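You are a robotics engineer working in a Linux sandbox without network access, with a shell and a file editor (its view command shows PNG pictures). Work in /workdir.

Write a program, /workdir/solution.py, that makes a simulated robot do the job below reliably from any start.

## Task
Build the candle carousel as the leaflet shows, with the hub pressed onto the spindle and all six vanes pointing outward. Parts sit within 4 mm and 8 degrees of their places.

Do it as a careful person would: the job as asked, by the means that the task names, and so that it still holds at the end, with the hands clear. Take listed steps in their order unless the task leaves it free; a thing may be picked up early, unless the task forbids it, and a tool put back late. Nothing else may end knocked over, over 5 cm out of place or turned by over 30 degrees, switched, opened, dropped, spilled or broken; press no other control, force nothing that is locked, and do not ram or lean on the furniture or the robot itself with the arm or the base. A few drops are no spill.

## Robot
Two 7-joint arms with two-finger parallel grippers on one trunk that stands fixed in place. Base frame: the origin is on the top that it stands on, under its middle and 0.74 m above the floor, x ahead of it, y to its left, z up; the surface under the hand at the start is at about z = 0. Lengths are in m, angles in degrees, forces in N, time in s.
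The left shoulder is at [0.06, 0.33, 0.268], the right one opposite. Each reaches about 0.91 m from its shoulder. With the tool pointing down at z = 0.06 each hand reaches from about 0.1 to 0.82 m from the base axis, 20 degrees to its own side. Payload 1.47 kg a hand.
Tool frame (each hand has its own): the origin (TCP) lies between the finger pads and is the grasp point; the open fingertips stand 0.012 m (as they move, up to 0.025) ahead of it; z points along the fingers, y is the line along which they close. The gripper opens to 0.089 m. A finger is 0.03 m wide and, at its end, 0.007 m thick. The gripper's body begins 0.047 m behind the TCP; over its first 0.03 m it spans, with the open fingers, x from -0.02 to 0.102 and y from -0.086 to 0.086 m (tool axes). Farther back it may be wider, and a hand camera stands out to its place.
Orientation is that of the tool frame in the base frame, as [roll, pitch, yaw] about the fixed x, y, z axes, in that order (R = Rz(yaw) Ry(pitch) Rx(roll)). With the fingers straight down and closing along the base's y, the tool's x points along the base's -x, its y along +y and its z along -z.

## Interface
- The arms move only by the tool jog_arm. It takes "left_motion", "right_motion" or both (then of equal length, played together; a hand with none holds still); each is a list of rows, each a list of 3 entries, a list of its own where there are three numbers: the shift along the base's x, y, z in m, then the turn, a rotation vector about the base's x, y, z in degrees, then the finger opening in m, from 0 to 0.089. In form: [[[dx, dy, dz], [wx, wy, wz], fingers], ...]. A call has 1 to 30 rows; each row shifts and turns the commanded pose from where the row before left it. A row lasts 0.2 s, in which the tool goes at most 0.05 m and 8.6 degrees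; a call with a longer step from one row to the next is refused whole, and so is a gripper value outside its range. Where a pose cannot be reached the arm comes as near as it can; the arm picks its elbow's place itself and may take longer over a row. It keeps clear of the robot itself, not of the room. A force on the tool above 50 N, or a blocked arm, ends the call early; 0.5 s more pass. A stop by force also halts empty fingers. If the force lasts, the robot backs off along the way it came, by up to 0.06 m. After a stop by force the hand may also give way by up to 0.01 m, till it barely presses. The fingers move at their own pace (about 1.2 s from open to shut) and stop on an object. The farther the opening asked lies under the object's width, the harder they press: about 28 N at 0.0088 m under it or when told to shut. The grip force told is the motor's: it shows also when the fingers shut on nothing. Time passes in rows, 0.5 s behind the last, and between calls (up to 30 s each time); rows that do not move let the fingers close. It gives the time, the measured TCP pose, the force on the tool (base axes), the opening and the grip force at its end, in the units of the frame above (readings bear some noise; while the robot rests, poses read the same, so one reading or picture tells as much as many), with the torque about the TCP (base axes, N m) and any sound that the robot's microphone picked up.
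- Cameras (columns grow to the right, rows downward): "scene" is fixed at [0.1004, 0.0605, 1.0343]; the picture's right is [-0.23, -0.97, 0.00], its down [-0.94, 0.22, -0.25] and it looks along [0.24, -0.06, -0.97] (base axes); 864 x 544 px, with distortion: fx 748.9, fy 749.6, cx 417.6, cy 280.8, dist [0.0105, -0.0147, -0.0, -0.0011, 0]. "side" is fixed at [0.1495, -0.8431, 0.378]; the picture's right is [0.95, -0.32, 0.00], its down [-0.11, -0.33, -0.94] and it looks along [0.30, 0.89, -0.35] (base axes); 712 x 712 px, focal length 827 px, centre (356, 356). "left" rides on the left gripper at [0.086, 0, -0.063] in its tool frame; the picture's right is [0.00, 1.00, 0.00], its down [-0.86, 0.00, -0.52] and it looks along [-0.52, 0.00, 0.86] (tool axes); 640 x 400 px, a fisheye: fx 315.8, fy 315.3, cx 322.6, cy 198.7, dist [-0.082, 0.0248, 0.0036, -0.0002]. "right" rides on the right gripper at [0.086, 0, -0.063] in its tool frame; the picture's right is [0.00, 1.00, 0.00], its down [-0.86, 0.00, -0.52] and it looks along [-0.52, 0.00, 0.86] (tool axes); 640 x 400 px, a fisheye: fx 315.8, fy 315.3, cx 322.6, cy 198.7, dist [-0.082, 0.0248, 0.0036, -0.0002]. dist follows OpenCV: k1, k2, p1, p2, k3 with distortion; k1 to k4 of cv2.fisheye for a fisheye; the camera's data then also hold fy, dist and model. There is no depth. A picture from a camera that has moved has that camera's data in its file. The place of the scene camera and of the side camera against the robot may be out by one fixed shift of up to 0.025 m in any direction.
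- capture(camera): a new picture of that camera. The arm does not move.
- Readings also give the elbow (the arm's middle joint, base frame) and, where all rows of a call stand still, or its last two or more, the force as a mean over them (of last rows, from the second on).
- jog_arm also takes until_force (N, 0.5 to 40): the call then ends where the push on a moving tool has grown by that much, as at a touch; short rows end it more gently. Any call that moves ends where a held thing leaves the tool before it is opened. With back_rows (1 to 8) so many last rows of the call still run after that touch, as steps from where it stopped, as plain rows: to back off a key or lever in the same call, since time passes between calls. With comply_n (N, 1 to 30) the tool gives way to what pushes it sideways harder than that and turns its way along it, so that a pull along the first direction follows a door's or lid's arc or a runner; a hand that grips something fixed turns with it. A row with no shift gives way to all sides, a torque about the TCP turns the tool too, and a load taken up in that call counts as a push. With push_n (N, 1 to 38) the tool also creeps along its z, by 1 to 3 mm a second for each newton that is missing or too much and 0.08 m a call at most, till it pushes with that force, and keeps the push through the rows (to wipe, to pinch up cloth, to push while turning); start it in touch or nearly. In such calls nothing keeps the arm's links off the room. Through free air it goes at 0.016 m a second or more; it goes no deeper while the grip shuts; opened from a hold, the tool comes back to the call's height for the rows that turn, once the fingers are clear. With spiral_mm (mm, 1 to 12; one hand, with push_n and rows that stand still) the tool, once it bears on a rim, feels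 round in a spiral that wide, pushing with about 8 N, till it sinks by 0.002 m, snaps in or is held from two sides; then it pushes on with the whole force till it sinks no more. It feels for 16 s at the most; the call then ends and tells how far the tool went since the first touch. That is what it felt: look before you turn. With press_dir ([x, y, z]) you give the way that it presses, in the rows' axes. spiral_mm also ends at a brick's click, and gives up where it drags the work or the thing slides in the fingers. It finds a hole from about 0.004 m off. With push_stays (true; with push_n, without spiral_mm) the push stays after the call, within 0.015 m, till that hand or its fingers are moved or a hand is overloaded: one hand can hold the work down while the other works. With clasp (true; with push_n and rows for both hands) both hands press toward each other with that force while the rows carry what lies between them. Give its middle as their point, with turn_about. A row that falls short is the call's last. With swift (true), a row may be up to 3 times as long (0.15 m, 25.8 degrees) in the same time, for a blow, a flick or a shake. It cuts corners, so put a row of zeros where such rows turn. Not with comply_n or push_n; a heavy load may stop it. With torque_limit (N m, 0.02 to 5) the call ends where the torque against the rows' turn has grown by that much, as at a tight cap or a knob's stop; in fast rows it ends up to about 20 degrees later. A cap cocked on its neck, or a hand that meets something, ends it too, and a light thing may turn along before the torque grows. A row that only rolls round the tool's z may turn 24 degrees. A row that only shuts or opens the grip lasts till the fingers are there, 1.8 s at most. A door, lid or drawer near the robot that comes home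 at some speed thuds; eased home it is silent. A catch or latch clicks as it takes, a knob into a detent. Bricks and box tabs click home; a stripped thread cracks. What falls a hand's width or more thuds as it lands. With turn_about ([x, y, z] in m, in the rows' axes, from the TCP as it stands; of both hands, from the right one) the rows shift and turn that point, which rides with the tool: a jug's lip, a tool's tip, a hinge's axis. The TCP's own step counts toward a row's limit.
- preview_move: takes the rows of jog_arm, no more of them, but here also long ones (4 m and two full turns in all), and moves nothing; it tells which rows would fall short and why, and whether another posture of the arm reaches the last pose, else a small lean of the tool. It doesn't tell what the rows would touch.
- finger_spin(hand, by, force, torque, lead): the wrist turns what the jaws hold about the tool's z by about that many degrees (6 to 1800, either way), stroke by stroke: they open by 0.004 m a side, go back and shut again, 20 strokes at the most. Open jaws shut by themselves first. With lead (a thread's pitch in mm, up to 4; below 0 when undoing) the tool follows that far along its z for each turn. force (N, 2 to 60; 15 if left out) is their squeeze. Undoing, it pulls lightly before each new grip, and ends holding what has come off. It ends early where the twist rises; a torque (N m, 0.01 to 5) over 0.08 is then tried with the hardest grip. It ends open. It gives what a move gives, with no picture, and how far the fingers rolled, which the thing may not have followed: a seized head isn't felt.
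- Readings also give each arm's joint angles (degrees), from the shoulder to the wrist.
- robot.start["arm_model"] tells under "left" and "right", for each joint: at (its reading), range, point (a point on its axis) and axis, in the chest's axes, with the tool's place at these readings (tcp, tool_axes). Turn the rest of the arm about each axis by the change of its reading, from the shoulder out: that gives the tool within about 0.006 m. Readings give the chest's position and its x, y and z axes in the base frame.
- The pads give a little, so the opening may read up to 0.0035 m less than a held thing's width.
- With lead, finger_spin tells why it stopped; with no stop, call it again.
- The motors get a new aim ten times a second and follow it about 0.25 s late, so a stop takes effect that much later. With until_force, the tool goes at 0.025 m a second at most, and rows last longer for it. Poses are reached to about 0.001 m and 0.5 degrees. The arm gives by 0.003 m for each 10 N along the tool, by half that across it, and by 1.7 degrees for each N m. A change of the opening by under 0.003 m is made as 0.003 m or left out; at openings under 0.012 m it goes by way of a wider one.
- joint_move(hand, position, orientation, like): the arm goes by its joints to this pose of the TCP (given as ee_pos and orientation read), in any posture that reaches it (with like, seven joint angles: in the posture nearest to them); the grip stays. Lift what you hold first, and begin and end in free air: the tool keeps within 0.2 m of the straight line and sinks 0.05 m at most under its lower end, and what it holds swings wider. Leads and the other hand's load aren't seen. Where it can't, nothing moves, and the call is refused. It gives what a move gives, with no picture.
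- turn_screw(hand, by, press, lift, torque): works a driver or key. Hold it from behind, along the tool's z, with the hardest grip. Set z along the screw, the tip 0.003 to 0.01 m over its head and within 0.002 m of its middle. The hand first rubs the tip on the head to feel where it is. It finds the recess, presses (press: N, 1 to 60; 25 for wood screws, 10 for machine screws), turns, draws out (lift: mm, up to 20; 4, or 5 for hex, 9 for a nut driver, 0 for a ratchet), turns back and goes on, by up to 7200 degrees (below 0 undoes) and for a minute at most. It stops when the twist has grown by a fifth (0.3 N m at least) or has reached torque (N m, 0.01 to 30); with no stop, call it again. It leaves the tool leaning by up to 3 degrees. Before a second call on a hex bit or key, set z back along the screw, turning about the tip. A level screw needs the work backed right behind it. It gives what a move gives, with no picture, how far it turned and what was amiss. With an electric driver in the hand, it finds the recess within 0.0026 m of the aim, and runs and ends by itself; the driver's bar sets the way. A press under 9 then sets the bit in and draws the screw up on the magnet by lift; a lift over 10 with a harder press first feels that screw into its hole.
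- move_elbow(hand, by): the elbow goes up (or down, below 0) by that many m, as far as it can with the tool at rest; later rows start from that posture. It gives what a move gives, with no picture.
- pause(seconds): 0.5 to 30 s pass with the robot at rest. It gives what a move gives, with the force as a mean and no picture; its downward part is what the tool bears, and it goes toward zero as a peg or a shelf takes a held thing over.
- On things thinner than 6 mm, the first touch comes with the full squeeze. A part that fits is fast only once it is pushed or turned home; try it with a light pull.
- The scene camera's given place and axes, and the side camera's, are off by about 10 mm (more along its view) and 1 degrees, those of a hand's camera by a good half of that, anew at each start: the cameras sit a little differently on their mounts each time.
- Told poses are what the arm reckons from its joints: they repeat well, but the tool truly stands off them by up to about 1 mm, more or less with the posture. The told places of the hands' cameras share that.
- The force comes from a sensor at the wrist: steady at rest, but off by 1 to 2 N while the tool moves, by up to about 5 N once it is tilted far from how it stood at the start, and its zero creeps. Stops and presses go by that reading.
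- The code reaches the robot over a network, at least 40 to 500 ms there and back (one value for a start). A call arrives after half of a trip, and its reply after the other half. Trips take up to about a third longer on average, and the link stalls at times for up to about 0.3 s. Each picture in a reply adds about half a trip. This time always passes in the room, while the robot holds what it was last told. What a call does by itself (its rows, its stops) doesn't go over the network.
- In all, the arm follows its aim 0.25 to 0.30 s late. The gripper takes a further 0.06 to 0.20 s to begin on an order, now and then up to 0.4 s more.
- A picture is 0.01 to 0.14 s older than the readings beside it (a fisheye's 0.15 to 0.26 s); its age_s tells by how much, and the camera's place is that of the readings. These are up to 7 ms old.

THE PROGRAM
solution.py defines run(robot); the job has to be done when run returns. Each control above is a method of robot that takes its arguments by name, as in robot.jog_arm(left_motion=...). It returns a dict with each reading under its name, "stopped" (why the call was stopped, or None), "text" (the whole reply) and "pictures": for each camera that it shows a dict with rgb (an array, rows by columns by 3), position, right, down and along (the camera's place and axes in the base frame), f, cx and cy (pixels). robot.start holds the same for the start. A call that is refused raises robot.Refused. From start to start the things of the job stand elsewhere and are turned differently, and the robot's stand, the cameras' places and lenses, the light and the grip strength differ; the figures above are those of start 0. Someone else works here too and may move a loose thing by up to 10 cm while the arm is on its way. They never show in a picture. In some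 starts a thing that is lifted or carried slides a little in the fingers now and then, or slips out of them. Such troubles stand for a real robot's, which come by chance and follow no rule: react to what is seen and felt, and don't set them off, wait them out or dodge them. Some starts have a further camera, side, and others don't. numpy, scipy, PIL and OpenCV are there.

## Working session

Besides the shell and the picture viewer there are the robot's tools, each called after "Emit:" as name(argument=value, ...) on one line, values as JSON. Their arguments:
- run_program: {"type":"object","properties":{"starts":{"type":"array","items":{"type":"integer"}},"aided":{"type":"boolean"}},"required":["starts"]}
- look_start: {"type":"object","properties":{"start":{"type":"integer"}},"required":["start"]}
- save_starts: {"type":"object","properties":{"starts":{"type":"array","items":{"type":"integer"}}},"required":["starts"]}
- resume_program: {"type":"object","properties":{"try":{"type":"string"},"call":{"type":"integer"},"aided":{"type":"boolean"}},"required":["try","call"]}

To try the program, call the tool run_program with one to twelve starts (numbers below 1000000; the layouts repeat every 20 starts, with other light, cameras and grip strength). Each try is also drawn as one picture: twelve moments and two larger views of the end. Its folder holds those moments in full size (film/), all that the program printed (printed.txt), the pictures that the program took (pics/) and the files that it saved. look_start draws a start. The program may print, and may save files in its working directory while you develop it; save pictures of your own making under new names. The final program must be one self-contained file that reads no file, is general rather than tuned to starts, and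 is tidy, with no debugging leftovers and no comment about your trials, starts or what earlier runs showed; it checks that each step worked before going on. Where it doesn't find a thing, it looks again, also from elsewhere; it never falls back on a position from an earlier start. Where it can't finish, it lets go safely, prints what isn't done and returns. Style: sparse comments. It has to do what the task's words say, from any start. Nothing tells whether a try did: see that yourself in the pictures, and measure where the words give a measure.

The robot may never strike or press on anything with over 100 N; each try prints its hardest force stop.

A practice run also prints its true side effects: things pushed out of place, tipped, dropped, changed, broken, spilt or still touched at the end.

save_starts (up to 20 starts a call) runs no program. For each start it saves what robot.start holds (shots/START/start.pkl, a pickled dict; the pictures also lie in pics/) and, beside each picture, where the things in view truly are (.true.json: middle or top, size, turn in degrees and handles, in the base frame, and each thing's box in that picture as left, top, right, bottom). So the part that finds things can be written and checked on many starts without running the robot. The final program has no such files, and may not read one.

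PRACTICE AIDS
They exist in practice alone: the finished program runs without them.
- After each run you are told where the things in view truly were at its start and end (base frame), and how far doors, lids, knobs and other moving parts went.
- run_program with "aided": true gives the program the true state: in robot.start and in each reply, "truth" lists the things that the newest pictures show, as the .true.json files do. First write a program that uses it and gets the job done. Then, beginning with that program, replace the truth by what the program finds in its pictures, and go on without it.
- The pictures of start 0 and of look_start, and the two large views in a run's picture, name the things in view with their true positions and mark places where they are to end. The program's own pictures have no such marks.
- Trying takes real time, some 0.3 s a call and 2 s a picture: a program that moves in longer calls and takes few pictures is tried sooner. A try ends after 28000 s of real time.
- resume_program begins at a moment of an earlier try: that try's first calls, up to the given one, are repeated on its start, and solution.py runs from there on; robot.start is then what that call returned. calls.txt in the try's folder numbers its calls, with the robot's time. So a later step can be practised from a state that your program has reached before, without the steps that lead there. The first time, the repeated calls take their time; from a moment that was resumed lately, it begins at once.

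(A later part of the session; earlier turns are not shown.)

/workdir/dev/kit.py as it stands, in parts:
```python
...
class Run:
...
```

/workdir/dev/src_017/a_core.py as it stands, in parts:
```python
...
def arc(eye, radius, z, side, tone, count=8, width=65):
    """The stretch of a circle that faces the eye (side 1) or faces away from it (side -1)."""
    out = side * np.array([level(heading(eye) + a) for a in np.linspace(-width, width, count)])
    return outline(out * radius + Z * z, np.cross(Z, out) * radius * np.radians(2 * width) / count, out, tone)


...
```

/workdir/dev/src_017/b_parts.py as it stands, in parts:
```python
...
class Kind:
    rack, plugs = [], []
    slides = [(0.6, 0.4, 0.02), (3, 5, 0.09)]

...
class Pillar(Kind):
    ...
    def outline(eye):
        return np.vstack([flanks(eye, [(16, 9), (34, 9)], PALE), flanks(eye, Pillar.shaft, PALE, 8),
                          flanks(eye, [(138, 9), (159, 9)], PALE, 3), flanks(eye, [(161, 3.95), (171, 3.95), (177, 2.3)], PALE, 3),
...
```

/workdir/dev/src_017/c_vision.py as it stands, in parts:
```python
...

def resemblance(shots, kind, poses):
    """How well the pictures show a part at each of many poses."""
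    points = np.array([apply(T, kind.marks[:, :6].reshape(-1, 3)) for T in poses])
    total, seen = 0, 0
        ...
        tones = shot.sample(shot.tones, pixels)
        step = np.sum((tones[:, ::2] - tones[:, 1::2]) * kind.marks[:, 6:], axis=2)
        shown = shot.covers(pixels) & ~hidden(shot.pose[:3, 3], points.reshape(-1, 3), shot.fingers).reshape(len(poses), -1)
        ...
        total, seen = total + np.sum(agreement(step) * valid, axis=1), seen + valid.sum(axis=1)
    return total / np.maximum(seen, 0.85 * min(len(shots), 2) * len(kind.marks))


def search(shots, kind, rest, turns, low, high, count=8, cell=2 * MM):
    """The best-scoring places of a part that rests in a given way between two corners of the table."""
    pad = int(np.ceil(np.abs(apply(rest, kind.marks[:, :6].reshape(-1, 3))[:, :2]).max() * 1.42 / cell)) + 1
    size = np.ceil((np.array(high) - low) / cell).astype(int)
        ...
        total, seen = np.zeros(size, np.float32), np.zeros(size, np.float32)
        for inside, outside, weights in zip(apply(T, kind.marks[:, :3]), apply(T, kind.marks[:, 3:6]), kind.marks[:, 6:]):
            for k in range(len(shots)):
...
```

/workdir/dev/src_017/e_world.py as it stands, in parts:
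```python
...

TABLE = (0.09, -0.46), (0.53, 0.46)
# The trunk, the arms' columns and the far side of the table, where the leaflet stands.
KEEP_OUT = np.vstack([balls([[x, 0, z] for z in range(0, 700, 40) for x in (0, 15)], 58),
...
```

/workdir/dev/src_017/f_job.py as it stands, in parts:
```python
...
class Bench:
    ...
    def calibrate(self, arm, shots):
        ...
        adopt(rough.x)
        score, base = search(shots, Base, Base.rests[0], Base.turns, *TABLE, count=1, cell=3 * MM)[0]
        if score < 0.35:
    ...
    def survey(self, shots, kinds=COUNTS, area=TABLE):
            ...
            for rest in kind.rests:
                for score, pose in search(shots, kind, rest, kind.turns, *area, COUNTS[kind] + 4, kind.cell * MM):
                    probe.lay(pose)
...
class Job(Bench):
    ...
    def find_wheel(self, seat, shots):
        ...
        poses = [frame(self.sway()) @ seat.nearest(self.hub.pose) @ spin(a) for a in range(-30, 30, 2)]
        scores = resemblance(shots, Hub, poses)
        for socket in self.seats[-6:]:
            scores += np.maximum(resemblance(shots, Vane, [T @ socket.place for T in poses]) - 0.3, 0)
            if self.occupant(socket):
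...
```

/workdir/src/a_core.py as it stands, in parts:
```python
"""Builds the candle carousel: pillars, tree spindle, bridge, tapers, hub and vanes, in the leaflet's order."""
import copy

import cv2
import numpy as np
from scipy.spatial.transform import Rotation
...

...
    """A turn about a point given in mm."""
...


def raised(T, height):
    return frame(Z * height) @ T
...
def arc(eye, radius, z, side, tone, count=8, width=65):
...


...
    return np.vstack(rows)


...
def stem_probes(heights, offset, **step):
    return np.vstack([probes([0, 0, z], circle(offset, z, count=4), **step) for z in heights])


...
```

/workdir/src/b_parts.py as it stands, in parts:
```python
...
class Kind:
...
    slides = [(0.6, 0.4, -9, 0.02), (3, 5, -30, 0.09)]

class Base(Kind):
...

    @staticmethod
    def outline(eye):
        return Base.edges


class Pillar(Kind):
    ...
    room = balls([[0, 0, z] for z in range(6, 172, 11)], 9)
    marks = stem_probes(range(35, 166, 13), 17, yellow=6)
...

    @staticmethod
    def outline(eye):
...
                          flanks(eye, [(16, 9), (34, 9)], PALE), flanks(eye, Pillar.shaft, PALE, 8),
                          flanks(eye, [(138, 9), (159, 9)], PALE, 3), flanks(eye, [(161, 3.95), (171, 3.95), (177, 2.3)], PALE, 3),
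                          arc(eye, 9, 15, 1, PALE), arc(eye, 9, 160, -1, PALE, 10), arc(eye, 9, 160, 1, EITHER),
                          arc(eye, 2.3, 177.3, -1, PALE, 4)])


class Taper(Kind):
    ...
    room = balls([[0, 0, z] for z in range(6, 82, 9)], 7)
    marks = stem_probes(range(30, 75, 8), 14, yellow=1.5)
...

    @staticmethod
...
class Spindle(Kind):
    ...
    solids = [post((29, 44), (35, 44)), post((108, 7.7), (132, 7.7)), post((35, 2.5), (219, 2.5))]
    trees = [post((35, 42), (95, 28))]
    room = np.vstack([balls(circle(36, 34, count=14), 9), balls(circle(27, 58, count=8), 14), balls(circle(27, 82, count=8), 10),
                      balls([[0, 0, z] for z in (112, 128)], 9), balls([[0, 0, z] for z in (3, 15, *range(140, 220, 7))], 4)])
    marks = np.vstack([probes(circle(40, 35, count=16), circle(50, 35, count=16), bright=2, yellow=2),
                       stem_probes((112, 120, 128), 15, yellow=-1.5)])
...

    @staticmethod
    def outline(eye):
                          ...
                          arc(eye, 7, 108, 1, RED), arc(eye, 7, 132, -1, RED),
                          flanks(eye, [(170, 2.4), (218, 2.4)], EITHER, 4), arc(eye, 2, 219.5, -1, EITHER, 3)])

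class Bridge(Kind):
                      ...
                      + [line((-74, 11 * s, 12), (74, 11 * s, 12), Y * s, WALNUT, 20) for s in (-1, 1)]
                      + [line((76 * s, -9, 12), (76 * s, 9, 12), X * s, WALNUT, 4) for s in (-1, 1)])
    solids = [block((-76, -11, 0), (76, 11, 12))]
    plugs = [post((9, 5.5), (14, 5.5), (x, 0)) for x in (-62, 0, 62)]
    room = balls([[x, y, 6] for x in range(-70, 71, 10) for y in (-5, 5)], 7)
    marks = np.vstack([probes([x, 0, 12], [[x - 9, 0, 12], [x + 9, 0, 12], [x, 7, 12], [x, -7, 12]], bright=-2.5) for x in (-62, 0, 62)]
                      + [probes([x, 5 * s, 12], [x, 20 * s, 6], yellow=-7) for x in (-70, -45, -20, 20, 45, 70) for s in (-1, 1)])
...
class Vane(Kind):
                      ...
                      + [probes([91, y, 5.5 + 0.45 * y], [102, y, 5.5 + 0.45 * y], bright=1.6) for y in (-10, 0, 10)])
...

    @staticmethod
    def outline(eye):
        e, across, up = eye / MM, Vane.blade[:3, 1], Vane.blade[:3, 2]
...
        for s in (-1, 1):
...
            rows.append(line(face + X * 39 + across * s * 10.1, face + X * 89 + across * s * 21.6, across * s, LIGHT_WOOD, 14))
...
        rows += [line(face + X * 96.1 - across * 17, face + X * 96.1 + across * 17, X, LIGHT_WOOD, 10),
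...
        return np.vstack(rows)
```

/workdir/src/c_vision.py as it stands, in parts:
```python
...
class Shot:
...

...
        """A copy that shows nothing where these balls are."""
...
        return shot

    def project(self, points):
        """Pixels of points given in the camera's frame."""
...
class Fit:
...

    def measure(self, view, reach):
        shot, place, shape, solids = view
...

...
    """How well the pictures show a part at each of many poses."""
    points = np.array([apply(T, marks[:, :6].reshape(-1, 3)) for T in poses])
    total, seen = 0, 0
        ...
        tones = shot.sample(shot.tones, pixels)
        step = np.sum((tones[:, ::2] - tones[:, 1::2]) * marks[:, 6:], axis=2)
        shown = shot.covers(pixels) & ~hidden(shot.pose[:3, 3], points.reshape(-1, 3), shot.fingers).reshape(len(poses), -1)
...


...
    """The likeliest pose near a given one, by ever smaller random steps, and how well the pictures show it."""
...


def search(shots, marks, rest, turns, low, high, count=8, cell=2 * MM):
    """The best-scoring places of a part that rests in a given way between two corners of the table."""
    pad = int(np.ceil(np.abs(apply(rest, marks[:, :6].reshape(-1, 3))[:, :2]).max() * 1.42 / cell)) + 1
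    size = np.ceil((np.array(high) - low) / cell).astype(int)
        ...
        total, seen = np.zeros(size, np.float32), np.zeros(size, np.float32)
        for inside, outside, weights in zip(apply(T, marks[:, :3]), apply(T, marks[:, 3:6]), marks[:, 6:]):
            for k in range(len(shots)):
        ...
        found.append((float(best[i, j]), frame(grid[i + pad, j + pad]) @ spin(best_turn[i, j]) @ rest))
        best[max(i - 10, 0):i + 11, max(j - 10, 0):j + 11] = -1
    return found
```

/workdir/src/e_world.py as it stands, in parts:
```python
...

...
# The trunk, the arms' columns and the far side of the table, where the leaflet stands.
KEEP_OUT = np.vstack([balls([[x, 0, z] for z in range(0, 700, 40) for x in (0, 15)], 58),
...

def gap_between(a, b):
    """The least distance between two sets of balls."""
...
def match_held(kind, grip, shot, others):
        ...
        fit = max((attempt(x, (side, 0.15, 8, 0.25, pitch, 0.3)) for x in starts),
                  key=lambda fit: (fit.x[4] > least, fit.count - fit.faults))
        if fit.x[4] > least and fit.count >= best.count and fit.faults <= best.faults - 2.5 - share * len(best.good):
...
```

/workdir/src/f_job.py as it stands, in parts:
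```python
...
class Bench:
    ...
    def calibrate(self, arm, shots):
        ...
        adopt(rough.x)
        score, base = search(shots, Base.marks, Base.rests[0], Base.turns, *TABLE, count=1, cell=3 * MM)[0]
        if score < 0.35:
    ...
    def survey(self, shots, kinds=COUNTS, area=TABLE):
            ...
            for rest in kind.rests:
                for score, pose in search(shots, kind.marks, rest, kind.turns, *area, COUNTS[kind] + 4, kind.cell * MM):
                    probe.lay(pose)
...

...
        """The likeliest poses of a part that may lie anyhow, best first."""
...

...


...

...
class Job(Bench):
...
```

View /workdir/v/s.png

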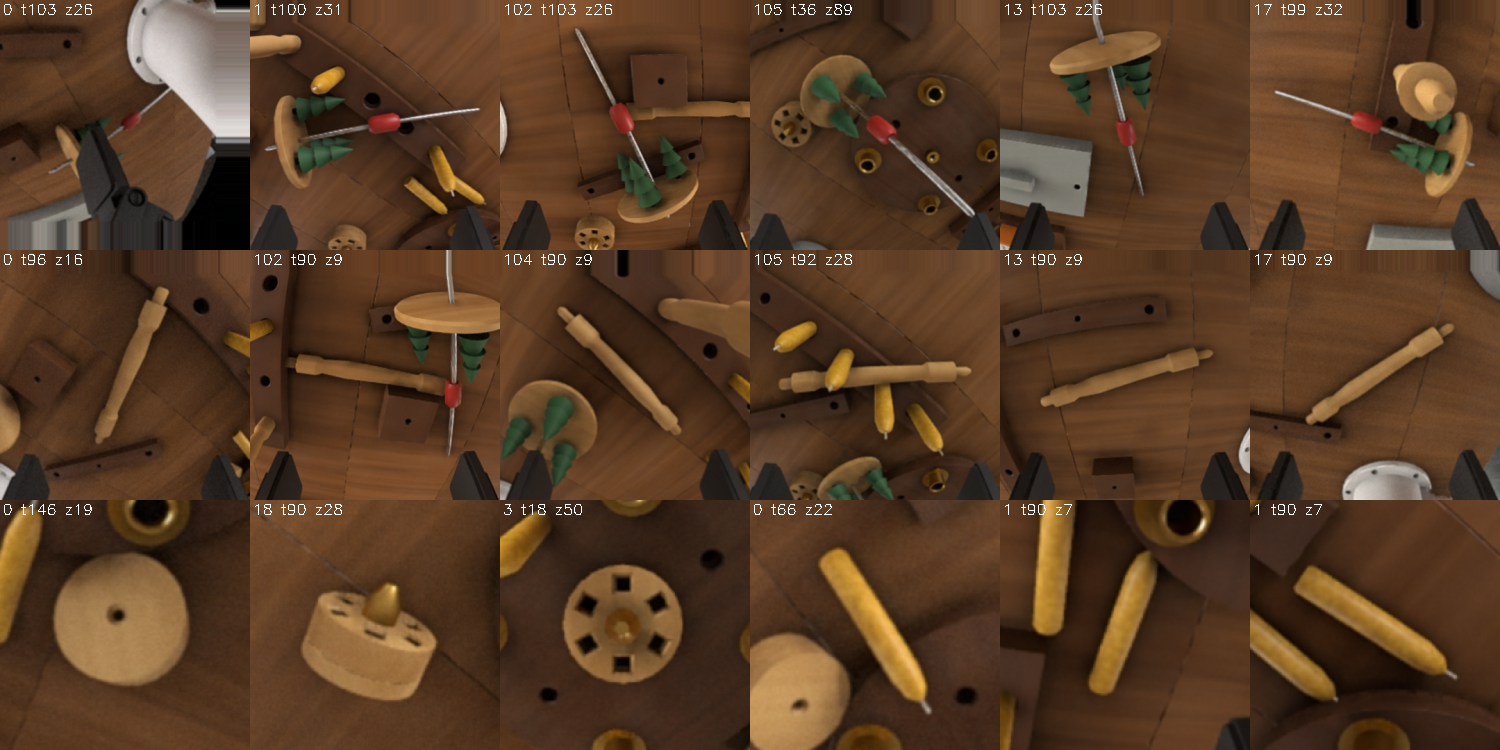

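```bash
cd /workdir/dev; python3 - <<'E'
from ed import *
edit('src/a_core.py',
("import cv2\n","import copy\n\nimport cv2\n"),
("def raised(T, height):","def about(point, vector):\n    \"\"\"A turn about a point given in mm.\"\"\"\n    return frame(np.array(point) * MM, turn(vector)) @ frame(np.array(point) * -MM)\n\n\ndef raised(T, height):"),
('''    """The stretch of a circle that faces the eye (side 1) or faces away from it (side -1)."""
    out = side * np.array([level(heading(eye) + a) for a in np.linspace(-width, width, count)])
    return outline(out * radius + Z * z, np.cross(Z, out) * radius * np.radians(2 * width) / count, out, tone)
''','''    """The stretch of a circle that bounds a turned shape at its foot (side 1) or at its head (side -1)."""
    out = np.copysign(1, side * (eye[2] - z * MM)) * np.array([level(heading(eye) + a) for a in np.linspace(-width, width, count)])
    return outline(out * radius + Z * z, np.cross(Z, out) * radius * np.radians(2 * width) / count, out - side * Z, tone)


def box_outline(eye, low, high, tone, pitch=3.0):
    """The edges of a box between a face that the eye sees and one that it does not."""
    e, corners, rows = eye / MM, np.array([low, high], float), []
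    seen = np.array([e < low, e > high])
    for i, j, k in ((0, 1, 2), (1, 2, 0), (2, 0, 1)):
        for a, b in ((0, 0), (0, 1), (1, 0), (1, 1)):
            if seen[a, i] != seen[b, j]:
                ends, out = corners.copy(), np.zeros(3)
                ends[:, i], ends[:, j], out[i], out[j] = corners[a, i], corners[b, j], a - 0.5, b - 0.5
                ends[:, k] += 1, -1
                rows.append(line(*ends, out, tone, int(np.ceil((high[k] - low[k]) / pitch))))
    return np.vstack(rows)
'''),
("""for z in heights])
""","""for z in heights])


def side_probes(points, offset, **step):
    return np.vstack([probes(point, [point - Y * offset, point + Y * offset], **step) for point in np.array(points, float)])
"""))

edit('src/c_vision.py',
("    def project(self, points):","""    def without(self, balls):
        \"\"\"A copy that shows nothing where these balls are.\"\"\"
        points, mask = apply(self.view, balls[:, :3]), np.zeros(self.rgb.shape[:2], np.uint8)
        for (u, v), radius in zip(self.project(points), balls[:, 3] / np.linalg.norm(points, axis=1) * self.focal[0]):
            cv2.circle(mask, (int(u), int(v)), int(radius), 1, -1)
        shot = copy.copy(self)
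        shot.tones = np.where(mask[..., None], np.float32(np.nan), self.tones)
        return shot

    def project(self, points):"""),
("def resemblance(shots, kind, poses):","def resemblance(shots, marks, poses):"),
("np.array([apply(T, kind.marks[:, :6].reshape(-1, 3)) for T in poses])","np.array([apply(T, marks[:, :6].reshape(-1, 3)) for T in poses])"),
("* kind.marks[:, 6:], axis=2)","* marks[:, 6:], axis=2)"),
("""        valid = shown[:, ::2] & shown[:, 1::2]
        total, seen = total + np.sum(agreement(step) * valid, axis=1), seen + valid.sum(axis=1)
    return total / np.maximum(seen, 0.85 * min(len(shots), 2) * len(kind.marks))
""","""        valid = shown[:, ::2] & shown[:, 1::2] & (step == step)
        total, seen = total + np.sum(agreement(step), axis=1, where=valid), seen + valid.sum(axis=1)
    return total / np.maximum(seen, 0.85 * min(len(shots), 2) * len(marks))


def climb(shots, marks, pose, sizes):
    \"\"\"The likeliest pose near a given one, by ever smaller random steps, and how well the pictures show it.\"\"\"
    random, middle = np.random.default_rng(0), frame(marks[:, :3].mean(axis=0))
    shots = sorted(shots, key=lambda shot: np.linalg.norm(shot.project(apply(shot.view @ pose, middle[:3, 3])) - shot.centre))[:5]
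    best = [pose @ middle]
    for size in sizes:
        poses = best + [shifted(T, size * random.normal(size=6) * [1, 1, 1.5, 1.5, 1.5, 1]) for T in best * (120 // len(best))]
        scores = resemblance(shots, marks, np.array(poses) @ inverse(middle))
        best = [poses[i] for i in np.argsort(-scores)[:6]]
    return scores.max(), best[0] @ inverse(middle)
"""),
("def search(shots, kind, rest,","def search(shots, marks, rest,"),
("apply(rest, kind.marks[:, :6]","apply(rest, marks[:, :6]"),
("zip(apply(T, kind.marks[:, :3]), apply(T, kind.marks[:, 3:6]), kind.marks[:, 6:])","zip(apply(T, marks[:, :3]), apply(T, marks[:, 3:6]), marks[:, 6:])"),
("* len(kind.marks))\n        best_turn","* len(marks))\n        best_turn"),
("        best[max(i - 10, 0):i + 11, max(j - 10, 0):j + 11] = -1","        best[max(i - 10, 0):i + 11, max(j - 10, 0):j + 11] = -1"))
edit('src/f_job.py',
("search(shots, Base, Base.rests[0]","search(shots, Base.marks, Base.rests[0]"),
("search(shots, kind, rest, kind.turns","search(shots, kind.marks, rest, kind.turns"),
("resemblance(shots, Hub, poses)","resemblance(shots, Hub.marks, poses)"),
("resemblance(shots, Vane, [","resemblance(shots, Vane.marks, ["))

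edit('src/b_parts.py',
("    rack, plugs = [], []\n","    rack, plugs, falls = [], [], []\n"),
("""    marks = stem_probes(range(35, 166, 13), 17, yellow=6)
""","""    marks = stem_probes(range(35, 166, 13), 17, yellow=6)
    falls, flips = [lying(9), lying(28)], [frame(), about((0, 0, 88), Y * 180)]
    trail = np.vstack([side_probes([Z * z for z in range(8, 175, 16)], 16, bright=1.5, yellow=3),
                       probes([Z * 10, Z * 20, Z * 155, Z * 167], [Z * -10, Z * -16, Z * 193, Z * 187], bright=1.5, yellow=3)])
"""),
("return np.vstack([flanks(eye, [(16, 9), (34, 9)], PALE), ","return np.vstack([flanks(eye, [(2, 4.6), (13, 4.6)], PALE, 3), arc(eye, 4, 0, 1, PALE, 4),\n                          flanks(eye, [(16, 9), (34, 9)], PALE), "),
("""    marks = stem_probes(range(30, 75, 8), 14, yellow=1.5)
""","""    marks = stem_probes(range(30, 75, 8), 14, yellow=1.5)
    falls, flips = [lying(7), lying(28)], [frame(), about((0, 0, 38), Y * 180)]
    trail = np.vstack([side_probes([Z * z for z in range(6, 72, 9)], 13, yellow=1.5),
                       probes([Z * 5, Z * 9, Z * 66, Z * 70], [Z * -7, Z * -11, Z * 91, Z * 87], yellow=1.5)])
"""),
("""                       stem_probes((112, 120, 128), 15, yellow=-1.5)])
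""","""                       stem_probes((112, 120, 128), 15, yellow=-1.5)])
    falls, flips = [lying(51, 103), lying(50, 95), lying(25, 55)], [frame()]
    trail = np.vstack([side_probes([Z * z for z in (112, 117, 123, 128)], 15, yellow=-1.5),
                       side_probes([Z * z for z in (8, 145, 165, 185, 205)], 9, bright=2),
                       probes([[0, y, 32] for y in (-40, -33, 33, 40)], [[0, y, 32] for y in (-52, -58, 58, 52)], bright=1.5, yellow=3)])
"""),
("""for s in (-1, 1)])

    @staticmethod
    def outline(eye):
        return Bridge.edges""","""for s in (-1, 1)])
    falls, flips, trail = [frame(Z * 12 * MM), frame(Z * 24 * MM)], [frame()], marks

    @staticmethod
    def outline(eye):
        return Bridge.edges"""),
("""yellow=3)])

    @staticmethod
    def outline(eye):
        return Hub.edges""","""yellow=3)])
    falls = [frame(Z * 12 * MM), frame(Z * 30 * MM)]
    flips = [about((0, 0, 12), level(a) * b) @ spin(a) for a in range(0, 360, 30) for b in (10, 90, 146)]
    trail = probes(circle(9, 12, count=10), circle(40, 12, count=10), bright=2)

    @staticmethod
    def outline(eye):
        if unit(eye)[2] > 0.6:
            return Hub.edges
        return np.vstack([arc(eye, 28, 0, 1, LIGHT_WOOD, 20, 85), arc(eye, 28, 24, -1, LIGHT_WOOD, 20, 85),
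                          flanks(eye, [(1, 28), (23, 28)], LIGHT_WOOD, 3), flanks(eye, [(25, 8.5), (33, 8.3), (40, 4.5)], WAX, 3)])"""))
between('src/b_parts.py',"""
    @staticmethod
    def outline(eye):
        e, across, up""",None,"""    falls, flips = [frame(Z * 4 * MM), frame(Z * 22 * MM)], [about((0, 0, 5.5), X * a) for a in range(0, 360, 36)]
    trail = np.vstack([side_probes([[x, 0, 5.5] for x in (0, 10, 20, 30)], 14, bright=2.2),
                       side_probes([[x, 0, 5.5] for x in (50, 62, 74, 86)], 27, bright=1.8),
                       probes([[x, 0, 5.5] for x in (0, 4, 84, 90)], [[x, 0, 5.5] for x in (-12, -16, 108, 104)], bright=2)])

    @staticmethod
    def outline(eye):
        e, across, up = eye / MM, Vane.blade[:3, 1], Vane.blade[:3, 2]
        over, stem = np.copysign(1, (e - Z * 5.5) @ up), box_outline(eye, (-4.5, -5.05, 0), (41.5, 5.05, 11), LIGHT_WOOD, 3.5)
        rows = [stem[stem[:, 0] < 35 * MM], box_outline(eye, (-3.5, -3.55, -14.1), (3.5, 3.55, -2), BIRCH, 2)]
        for s in (-1, 1):
            face = Z * 5.5 + up * over * (-0.9 if s * e @ across > 16 else 0.9)
            rows.append(line(face + X * 39 + across * s * 10.1, face + X * 89 + across * s * 21.6, across * s, LIGHT_WOOD, 14))
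        face, z = Z * 5.5 + up * over * (-0.9 if e[0] > 96 else 0.9), 11 * (e[2] > 5.5)
        rows += [line(face + X * 96.1 - across * 17, face + X * 96.1 + across * 17, X, LIGHT_WOOD, 10),
                 line((41.5, -4, z), (41.5, 4, z), X, EITHER, 5)]
        if e[0] < -4.5:
            rows.append(line((-4.5, -4, z), (-4.5, 4, z), -X, EITHER, 5))
        return np.vstack(rows)
""")
edit('src/f_job.py',("""

# ---------------------------------------------------------------- the job
""","""
    def traces(self, kind, shots):
        \"\"\"The likeliest poses of a part that may lie anyhow, best first.\"\"\"
        light = np.vstack([KEEP_OUT] + [thing.room() for thing in self.known(self.base, *self.all(Bridge))])
        shots = [shot.without(light) for shot in shots]
        found = [entry for rest in kind.falls + kind.rests for entry in search(shots, kind.trail, rest, range(0, 360, 10), *WIDE, 5, 4 * MM)]
        found = [climb(shots, kind.trail, pose, (7, 6, 5, 4, 3, 2, 1.5)) for _, pose in sorted(found, key=lambda entry: -entry[0])[:10]]
        return sorted(found, key=lambda entry: -entry[0])

    def make_out(self, kind, pose, shots):
        \"\"\"The best match of a part that lies about at a pose, whichever side of it is up.\"\"\"
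        _, pose = climb(shots, kind.trail, pose, (3, 2, 1.5, 1))
        others = self.solids(self.base)
        fits = [match(kind, pose @ flip, shots, (6, 6, 6, 10, 10, 10), others, (10, 8, 6, 4, 2.5)) for flip in kind.flips]
        fits = sorted(fits, key=lambda fit: fit.faults - fit.count)[:3]
        fits = [match(kind, fit.pose, shots, (4, 4, 4, 6, 6, 6), others) for fit in fits]
        return min(fits, key=lambda fit: fit.faults - fit.count), fits


# ---------------------------------------------------------------- the job
"""))
edit('src/e_world.py',("TABLE = (0.09, -0.46), (0.53, 0.46)\n","TABLE, WIDE = ((0.09, -0.46), (0.53, 0.46)), ((0.03, -0.6), (0.62, 0.6))\n"))
E
cat > t21.py <<'E'
"""Fallen parts: python3 t21.py kinds runs"""
from kit import *
import time
g=env(True); K={k.name:k for k in g['COUNTS']}; A=g['apply']
def err(kind,pose,truth):
    c=A(pose,np.array(g['MIDDLE'][kind.name])*.001); t=min((t for t in truth if t['name']==g['NAMES'][kind.name]),key=lambda t:np.linalg.norm(c-t['centre']))
    return np.round((c-t['centre'])*1000,0),round(g['lean'](pose)),t
for run in sys.argv[2:]:
    run='018_start'+run; R=Run(g,run)
    n0=[n for n,(name,kw,r) in enumerate(R.log) if name=='capture' and kw['camera']=='scene'][-1]
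    caps=[n for n,(name,kw,r) in enumerate(R.log) if name=='capture' and kw['camera']!='scene']
    shots=[R.shot(n) for n in caps if n<n0][-8:]; close=[R.shot(n) for n in caps if n>n0]; truth=R.truth(n0)
    rp=Replay(run); job=g['Job'](rp)
    f=f'/workdir/dev/surv_{run}.pkl'
    if not os.path.exists(f):
        log=[]; g['dbg']=lambda tag,*a: log.append((tag,a[0]))
        job.survey(shots); pickle.dump(log,open(f,'wb')); g['dbg']=lambda *a:None; job=g['Job'](rp)
    for tag,pose in pickle.load(open(f,'rb')):
        kind=K[tag.split()[1]]; e,l,t=err(kind,pose,truth)
        if np.abs(e).max()<6 and t['tilt']<12: job.lost(kind)[0].lay(pose)
        elif 'survey' in sys.argv[1]: print(run,'FALSE',tag,e,t['tilt'])
    for kind in K.values():
        if kind.name not in sys.argv[1]: continue
        for _ in range(len(job.lost(kind))):
            t0=time.time(); found=job.traces(kind,shots); t1=time.time()
            score,pose=found[0]; e,l,t=err(kind,pose,truth); c=A(pose,kind.trail[:,:3].mean(0))
            false=max([s for s,p in found if np.abs(err(kind,p,truth)[0]).max()>40],default=0)
            near=sorted(close+shots,key=lambda s: np.linalg.norm(s.project(A(s.view,c))-s.centre)+np.linalg.norm(s.pose[:3,3]-c)*1500)[:3]
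            fit,fits=job.make_out(kind,pose,near); e2,l2,t2=err(kind,fit.pose,truth)
            print(run[9:],kind.name,f"tilt {t['tilt']} z {t['centre'][2]*1000:.0f} | {score:.2f} (false {false:.2f})",e,l,'| fit',e2,l2,f'{fit.score:.2f}',[(f.count-f.faults,round(g['lean'](f.pose))) for f in fits],f'{t1-t0:.0f}+{time.time()-t1:.0f}s', '' if np.abs(e2).max()<3.5 and abs(l2-t2['tilt'])<6 else 'BAD',flush=True)
            g['_S']['n']=int(run[9:]); g['overlay'](fit,f'{kind.name}{_}')
            job.lost(kind)[0].lay(fit.pose)
E
rm -rf fits; (python3 t21.py survey,pillar,taper,spindle,hub,bridge,vane 0 1 > a.txt 2>&1 & python3 t21.py survey,pillar,taper,spindle,hub,bridge,vane 3 6 > b.txt 2>&1; wait); cat a.txt b.txt
```

```text
018_start0 FALSE found vane 1.32 0.57 [-2. -1. -2.] 22
0 spindle tilt 103 z 26 | 0.87 (false 0.46) [-0. -2.  2.] 106 | fit [-1. -4.  4.] 103 0.79 [(74, 103)] 10+0s BAD
0 vane tilt 22 z 25 | 1.00 (false 0.99) [-32.  24.  -9.] 21 | fit [-31.  27.  -6.] 27 0.15 [(-152, 25), (-139, 27), (-143, 65)] 4+1s BAD
0 vane tilt 22 z 25 | 1.00 (false 0.99) [4. 0. 9.] 25 | fit [-3.  1.  4.] 107 0.34 [(-71, 107), (-87, 88), (-152, 94)] 4+1s BAD
0 vane tilt 145 z 34 | 1.00 (false 0.99) [ 8. -1. -6.] 22 | fit [ 5. -1. -8.] 35 0.76 [(132, 35), (125, 145), (130, 35)] 4+1s BAD
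0 hub tilt 146 z 19 | 1.00 (false 1.00) [ -33. -365.   14.] 0 | fit [ -40. -368.  -17.] 157 0.22 [(-80, 142), (-65, 137), (-57, 157)] 2+1s BAD
0 taper tilt 66 z 22 | 0.89 (false 0.63) [-0.  1. -0.] 66 | fit [-0. -0. -1.] 65 0.97 [(168, 65), (109, 114)] 5+0s 
0 pillar tilt 96 z 16 | 0.99 (false 0.77) [6. 3. 1.] 90 | fit [-1. -1.  1.] 96 0.78 [(140, 96), (35, 84)] 7+0s 
018_start1 FALSE found vane 1.30 0.62 [ 7. -1.  4.] 169
1 spindle tilt 100 z 31 | 0.94 (false 0.63) [ 0. -0.  1.] 100 | fit [ 1. -0.  0.] 98 0.56 [(31, 98)] 10+0s 
1 vane tilt 83 z 12 | 1.00 (false 0.90) [ 4. -4.  0.] 10 | fit [ 1. -1.  0.] 83 0.87 [(227, 83), (229, 83), (100, 97)] 4+1s 
1 vane tilt 169 z 12 | 0.99 (false 0.91) [ 2. -2. -3.] 27 | fit [0. 0. 0.] 169 0.90 [(200, 169), (200, 169), (200, 169)] 4+1s 
1 vane tilt 169 z 12 | 0.95 (false 0.91) [-3.  2. -3.] 11 | fit [ 0. -1.  0.] 168 0.76 [(160, 168), (162, 168), (164, 168)] 4+1s 
1 bridge tilt 0 z 28 | 0.68 (false 0.68) [ -15. -165.   -7.] 4 | fit [ -17. -163.   -8.] 14 0.48 [(-10, 14)] 5+0s BAD
1 taper tilt 90 z 7 | 0.79 (false 0.45) [-1.  3.  5.] 91 | fit [1. 1. 1.] 90 1.00 [(170, 90), (77, 83)] 6+0s 
1 taper tilt 90 z 7 | 0.79 (false 0.45) [1. 4. 3.] 90 | fit [ 1.  0. -0.] 90 0.96 [(158, 90), (104, 90)] 6+0s 
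018_start3 FALSE found taper 1.61 0.81 [  1.  -0. -18.] 0
3 spindle tilt 100 z 31 | 0.95 (false 0.59) [0. 3. 1.] 99 | fit [ 1.  0. -1.] 99 0.53 [(14, 99)] 10+0s 
3 vane tilt 83 z 12 | 0.98 (false 0.98) [ 58. 187. -10.] 3 | fit [ 62. 183.  -7.] 31 0.37 [(-70, 31), (-85, 17), (-80, 48)] 4+1s BAD
3 vane tilt 83 z 12 | 1.00 (false 1.00) [ 94. 228.  -9.] 9 | fit [ 96. 230.  -4.] 167 0.35 [(-132, 92), (-116, 27), (-96, 167)] 4+1s BAD
3 vane tilt 55 z 26 | 0.97 (false 0.97) [-0.  8.  2.] 24 | fit [-0.  1. -2.] 57 0.89 [(154, 57), (152, 57), (152, 57)] 4+1s 
3 vane tilt 3 z 26 | 1.00 (false 0.97) [ 1.  1. -3.] 1 | fit [ 1. -0. -2.] 4 0.71 [(102, 4), (36, 176), (-112, 25)] 4+1s 
3 hub tilt 18 z 50 | 1.00 (false 1.00) [ 189. -121.  -29.] 15 | fit [ 185. -137.  -52.] 164 0.22 [(-57, 134), (-54, 162), (-49, 164)] 2+1s BAD
3 taper tilt 0 z 62 | 0.91 (false 0.51) [ 1.  1. -7.] 2 | fit [ 1. -0. -1.] 0 0.89 [(137, 0), (114, 180)] 5+0s 
3 pillar tilt 90 z 9 | 0.91 (false 0.78) [-6. -1. -3.] 85 | fit [1. 0. 0.] 90 0.74 [(116, 90), (63, 90)] 7+0s 
6 vane tilt 169 z 12 | 1.00 (false 0.98) [-3. -2. -4.] 28 | fit [-1.  0.  1.] 169 0.69 [(114, 169), (116, 169), (116, 169)] 5+1s 
6 vane tilt 5 z 25 | 0.98 (false 0.98) [ 49. 299.  -5.] 21 | fit [ 47. 288.   3.] 21 0.36 [(-45, 21), (-56, 28), (-75, 53)] 5+1s BAD
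6 vane tilt 5 z 25 | 1.00 (false 1.00) [ 16. 240.  13.] 41 | fit [ 21. 237.  17.] 34 0.39 [(-85, 46), (-42, 34), (-46, 73)] 4+1s BAD
6 hub tilt 0 z 43 | 1.00 (false 1.00) [150.  57. -12.] 24 | fit [144.  57. -24.] 142 0.20 [(-71, 123), (-57, 142), (-75, 124)] 2+1s BAD
6 taper tilt 0 z 62 | 0.84 (false 0.63) [-1.  4.  4.] 9 | fit [ 2.  4. -0.] 9 0.54 [(14, 9), (10, 175)] 5+0s BAD
6 taper tilt 90 z 7 | 0.79 (false 0.58) [ 2. -4.  2.] 94 | fit [-0. -0.  1.] 90 0.98 [(163, 90), (99, 89)] 6+0s 
6 pillar tilt 73 z 30 | 0.78 (false 0.63) [-14. -26.   1.] 89 | fit [-11. -18.  -5.] 94 0.30 [(-48, 94), (-79, 88)] 7+0s BAD
```

```bash
cd /workdir; python3 ov.py . 260 001_spindle 000_spindle 000_pillar 001_vane1 003_vane2
```

```text
(no output)
```

View /workdir/v/s.png

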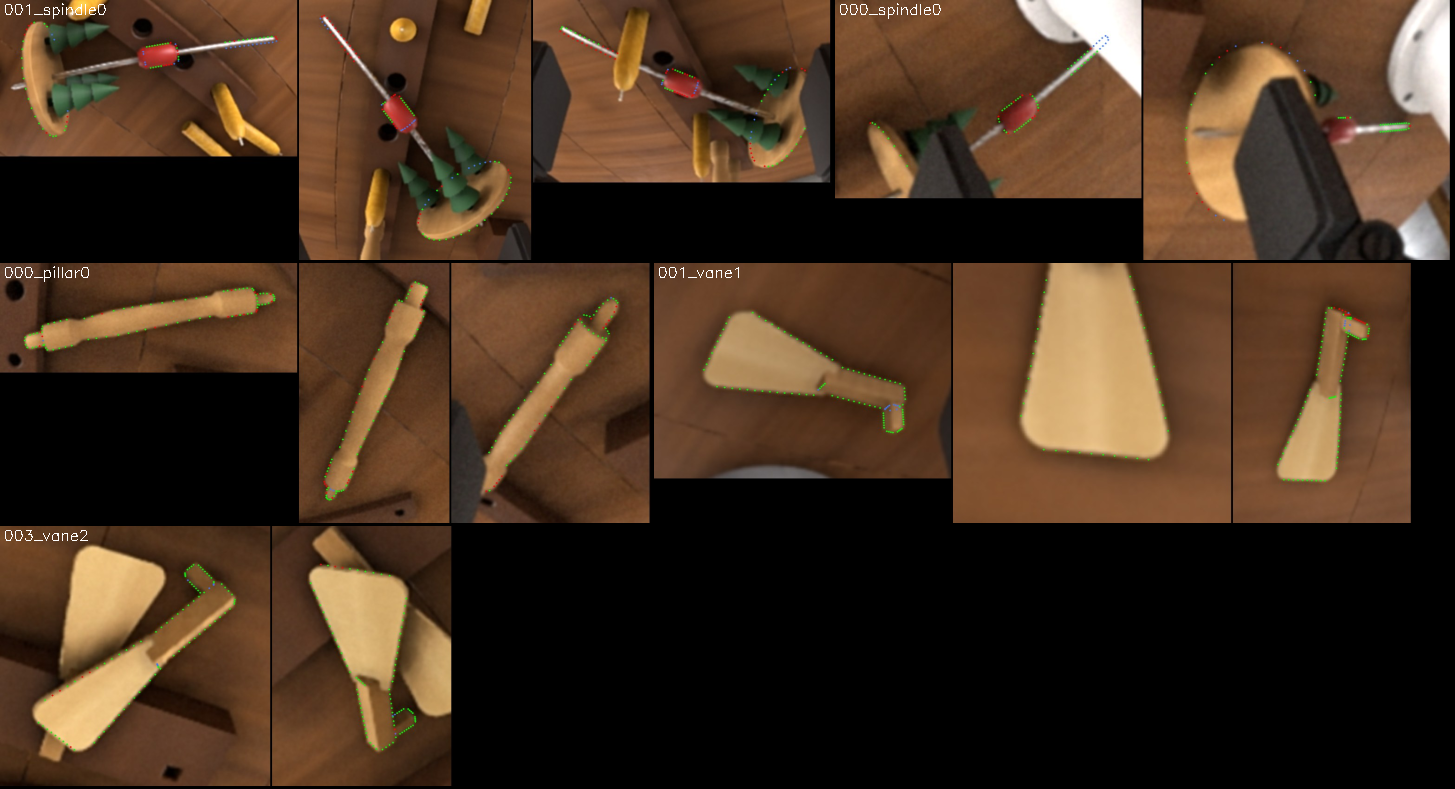

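```bash
cd /workdir/dev; grep -n "trees" ../src/*.py; python3 - <<'E'
from ed import *
edit('src/b_parts.py',("    trees = [post((35, 42), (95, 28))]\n",""),
("flanks(eye, [(170, 2.4), (218, 2.4)], EITHER, 4), arc","flanks(eye, [(3, 2.4), (19, 2.4)], EITHER, 4), flanks(eye, [(138, 2.4), (218, 2.4)], EITHER, 4),\n                          arc"))
between('src/f_job.py',"    def traces(self","\n\n# ---------------------------------------------------------------- the job",'''    def make_out(self, kind, pose, shots):
        """The best match of a part that lies about at a pose, whichever side of it is up."""
        others = self.solids(self.base)
        fits = [match(kind, pose @ flip, shots, (6, 6, 6, 10, 10, 10), others, (10, 7, 4, 2.5)) for flip in kind.flips]
        fits = [match(kind, fit.pose, shots, (4, 4, 4, 6, 6, 6), others) for fit in sorted(fits, key=Fit.merit)[-3:]]
        return max(fits, key=Fit.merit)

    def traces(self, kind, shots):
        """Matches of a part that may lie anyhow, best first."""
        light = np.vstack([KEEP_OUT] + [thing.room() for thing in self.known(self.base, *self.all(Bridge))])
        shots, found = [shot.without(light) for shot in shots], []
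        starts = [entry for rest in kind.falls + kind.rests for entry in search(shots, kind.trail, rest, range(0, 360, 10), *WIDE, 6, 4 * MM)]
        for _, pose in sorted(starts, key=lambda entry: -entry[0])[:14]:
            near = sorted(shots, key=lambda shot: shot.remoteness(middle(kind, pose)))[:4]
            pose = climb(near, kind.trail, pose, (8, 7, 6, 5, 4, 3, 2, 1.5))
            if all(np.linalg.norm(middle(kind, pose) - middle(kind, fit.pose)) > 0.01 or fit.score < 0.6 for fit in found):
                found.append(self.make_out(kind, pose, near))
        return sorted(found, key=Fit.merit, reverse=True)
''')
edit('src/c_vision.py',("""    \"\"\"The likeliest pose near a given one, by ever smaller random steps, and how well the pictures show it.\"\"\"""","""    \"\"\"The likeliest pose near a given one, by ever smaller random steps.\"\"\""""),
("    shots = sorted(shots, key=lambda shot: np.linalg.norm(shot.project(apply(shot.view @ pose, middle[:3, 3])) - shot.centre))[:5]\n",""),
("    return scores.max(), best[0] @ inverse(middle)","    return best[0] @ inverse(middle)"),
("    def measure(self, view, reach):","    def merit(self):\n        return self.count - self.faults\n\n    def measure(self, view, reach):"),
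("    @staticmethod\n    def sample(","""    def remoteness(self, point):
        \"\"\"The distance to a point, which counts for more if the picture does not show it.\"\"\"
        eye = self.pose[:3, 3]
        shown = self.covers(self.project(apply(self.view, point)), 35) and not hidden(eye, point[None], self.fingers)[0]
        return np.linalg.norm(point - eye) + (not shown)

    @staticmethod
    def sample("""))
edit('src/e_world.py',("def gap_between(a, b):","def middle(kind, pose):\n    return apply(pose, kind.trail[:, :3].mean(axis=0))\n\n\ndef gap_between(a, b):"),
("key=lambda fit: (fit.x[4] > least, fit.count - fit.faults))","key=lambda fit: (fit.x[4] > least, fit.merit()))"))
E
cat > t21.py <<'E'
"""Fallen parts: python3 t21.py kinds runs"""
from kit import *
import time
g=env(True); K={k.name:k for k in g['COUNTS']}; A=g['apply']
def err(kind,pose,truth):
    c=A(pose,np.array(g['MIDDLE'][kind.name])*.001); t=min((t for t in truth if t['name']==g['NAMES'][kind.name]),key=lambda t:np.linalg.norm(c-t['centre']))
    return np.round((c-t['centre'])*1000,0),round(g['lean'](pose)),t
for run in sys.argv[2:]:
    run='018_start'+run; R=Run(g,run)
    n0=[n for n,(name,kw,r) in enumerate(R.log) if name=='capture' and kw['camera']=='scene'][-1]
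    caps=[n for n,(name,kw,r) in enumerate(R.log) if name=='capture' and kw['camera']!='scene']
    shots=[R.shot(n) for n in caps if n<n0][-8:]; close=[R.shot(n) for n in caps if n>n0]; truth=R.truth(n0)
    rp=Replay(run); job=g['Job'](rp)
    f=f'/workdir/dev/surv_{run}.pkl'
    if not os.path.exists(f):
        log=[]; g['dbg']=lambda tag,*a: log.append((tag,a[0]))
        job.survey(shots); pickle.dump(log,open(f,'wb')); g['dbg']=lambda *a:None; job=g['Job'](rp)
    for tag,pose in pickle.load(open(f,'rb')):
        kind=K[tag.split()[1]]; e,l,t=err(kind,pose,truth)
        if np.abs(e).max()<6 and t['tilt']<12: job.lost(kind)[0].lay(pose)
    for kind in reversed(K.values()):
        if kind.name not in sys.argv[1]: continue
        for _ in range(len(job.lost(kind))):
            t0=time.time(); found=job.traces(kind,shots); t1=time.time()
            pose=found[0].pose; e,l,t=err(kind,pose,truth); c=g['middle'](kind,pose)
            false=max([f.score for f in found if np.abs(err(kind,f.pose,truth)[0]).max()>40],default=0)
            near=sorted(close+shots,key=lambda s: s.remoteness(c))[:3]
            fit=job.make_out(kind,g['climb'](near,kind.trail,pose,(3,2,1.5,1)),near); f2=job.make_out(kind,pose,near); tag='c' if fit.merit()>f2.merit()+10 else ''; fit=max(fit,f2,key=g['Fit'].merit); e2,l2,t2=err(kind,fit.pose,truth)
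            ok=np.abs(e2).max()<3.5 and abs(l2-t2['tilt'])<6
            if ok: print(f"{kind.name[:3]}{t['tilt']} {found[0].score:.2f}/{false:.2f}>{fit.score:.2f}{tag}",end='; ',flush=True)
            else: print('\nBAD',run[9:],kind.name,f"tilt {t['tilt']} z {t['centre'][2]*1000:.0f} | {found[0].score:.2f} (false {false:.2f})",e,l,'| fit',e2,l2,f'{fit.score:.2f}',f'{t1-t0:.0f}s',flush=True)
            g['_S']['n']=int(run[9:]); g['overlay'](fit,f'{kind.name}{_}')
            if fit.score>0.5: job.lost(kind)[0].lay(fit.pose)
            else: break
E
rm -rf fits; export OMP_NUM_THREADS=1; (timeout 560 python3 t21.py pillar,taper,spindle,hub,bridge,vane 0 1 13 17 18 > a.txt 2>&1 & timeout 560 python3 t21.py pillar,taper,spindle,hub,bridge,vane 3 6 102 104 105 > b.txt 2>&1; wait); cat a.txt b.txt
```

```text
../src/b_parts.py:134:    trees = [post((35, 42), (95, 28))]
pil96 0.78/0.44>0.84; tap66 0.94/0.44>0.98; hub146 0.95/0.43>0.98; van3 0.85/0.34>0.89; van22 0.84/0.34>0.94; van22 0.84/0.60>0.94; spi103 0.75/0.28>0.75; tap90 0.93/0.51>0.98; tap90 0.95/0.54>1.00; 
BAD 1 bridge tilt 0 z 28 | 0.54 (false 0.54) [ -18. -164.   -8.] 4 | fit [ -18. -163.   -8.] 13 0.50 7s
van169 0.86/0.64>0.86; van169 0.83/0.66>0.76; van83 0.79/0.66>0.87; spi100 0.73/0.32>0.58; pil90 0.90/0.39>0.65; tap90 0.97/0.46>0.99; tap0 0.97/0.46>0.72; van6 0.93/0.54>0.87; van160 0.87/0.54>0.82; van154 0.87/0.54>0.84; spi103 0.87/0.30>0.72; pil90 0.83/0.51>0.80; van36 0.92/0.58>0.87; van36 0.92/0.58>0.86; van36 0.92/0.58>0.86; spi99 0.84/0.32>0.65; pil90 0.83/0.27>0.78; tap90 1.00/0.46>0.98; tap90 0.96/0.46>0.93; hub90 0.92/0.47>0.77; van90 0.83/0.44>0.78; van169 0.81/0.44>0.77; van169 0.76/0.44>0.75; spi99 0.84/0.24>0.68; pil90 0.69/0.42>0.78; tap0 0.81/0.47>0.90; hub18 0.79/0.44>0.84; van138 0.81/0.46>0.89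; van55 0.84/0.47>0.77; van55 0.85/0.47>0.77; van55 0.85/0.47>0.78; spi100 0.79/0.40>0.58; pil73 0.83/0.47>0.84; tap90 1.00/0.44>0.98; tap90 0.99/0.48>0.98; hub0 0.91/0.48>0.96; van169 0.86/0.59>0.69; van149 0.69/0.59>0.76; van37 0.79/0.63>0.78; pil90 0.64/0.38>0.67; tap0 0.98/0.46>0.93; van27 0.82/0.65>0.92; van27 0.84/0.65>0.92; van27 0.84/0.65>0.92; spi103 0.73/0.27>0.70; pil90 0.88/0.36>0.90; bri0 0.92/0.44>0.91; van26 0.88/0.53>0.93; van26 0.91/0.53>0.93; pil92 0.77/0.37>0.77; van36 0.87/0.43>0.90; van169 0.83/0.43>0.83; van138 0.71/0.43>0.73; spi36 0.78/0.37>0.72; 
```

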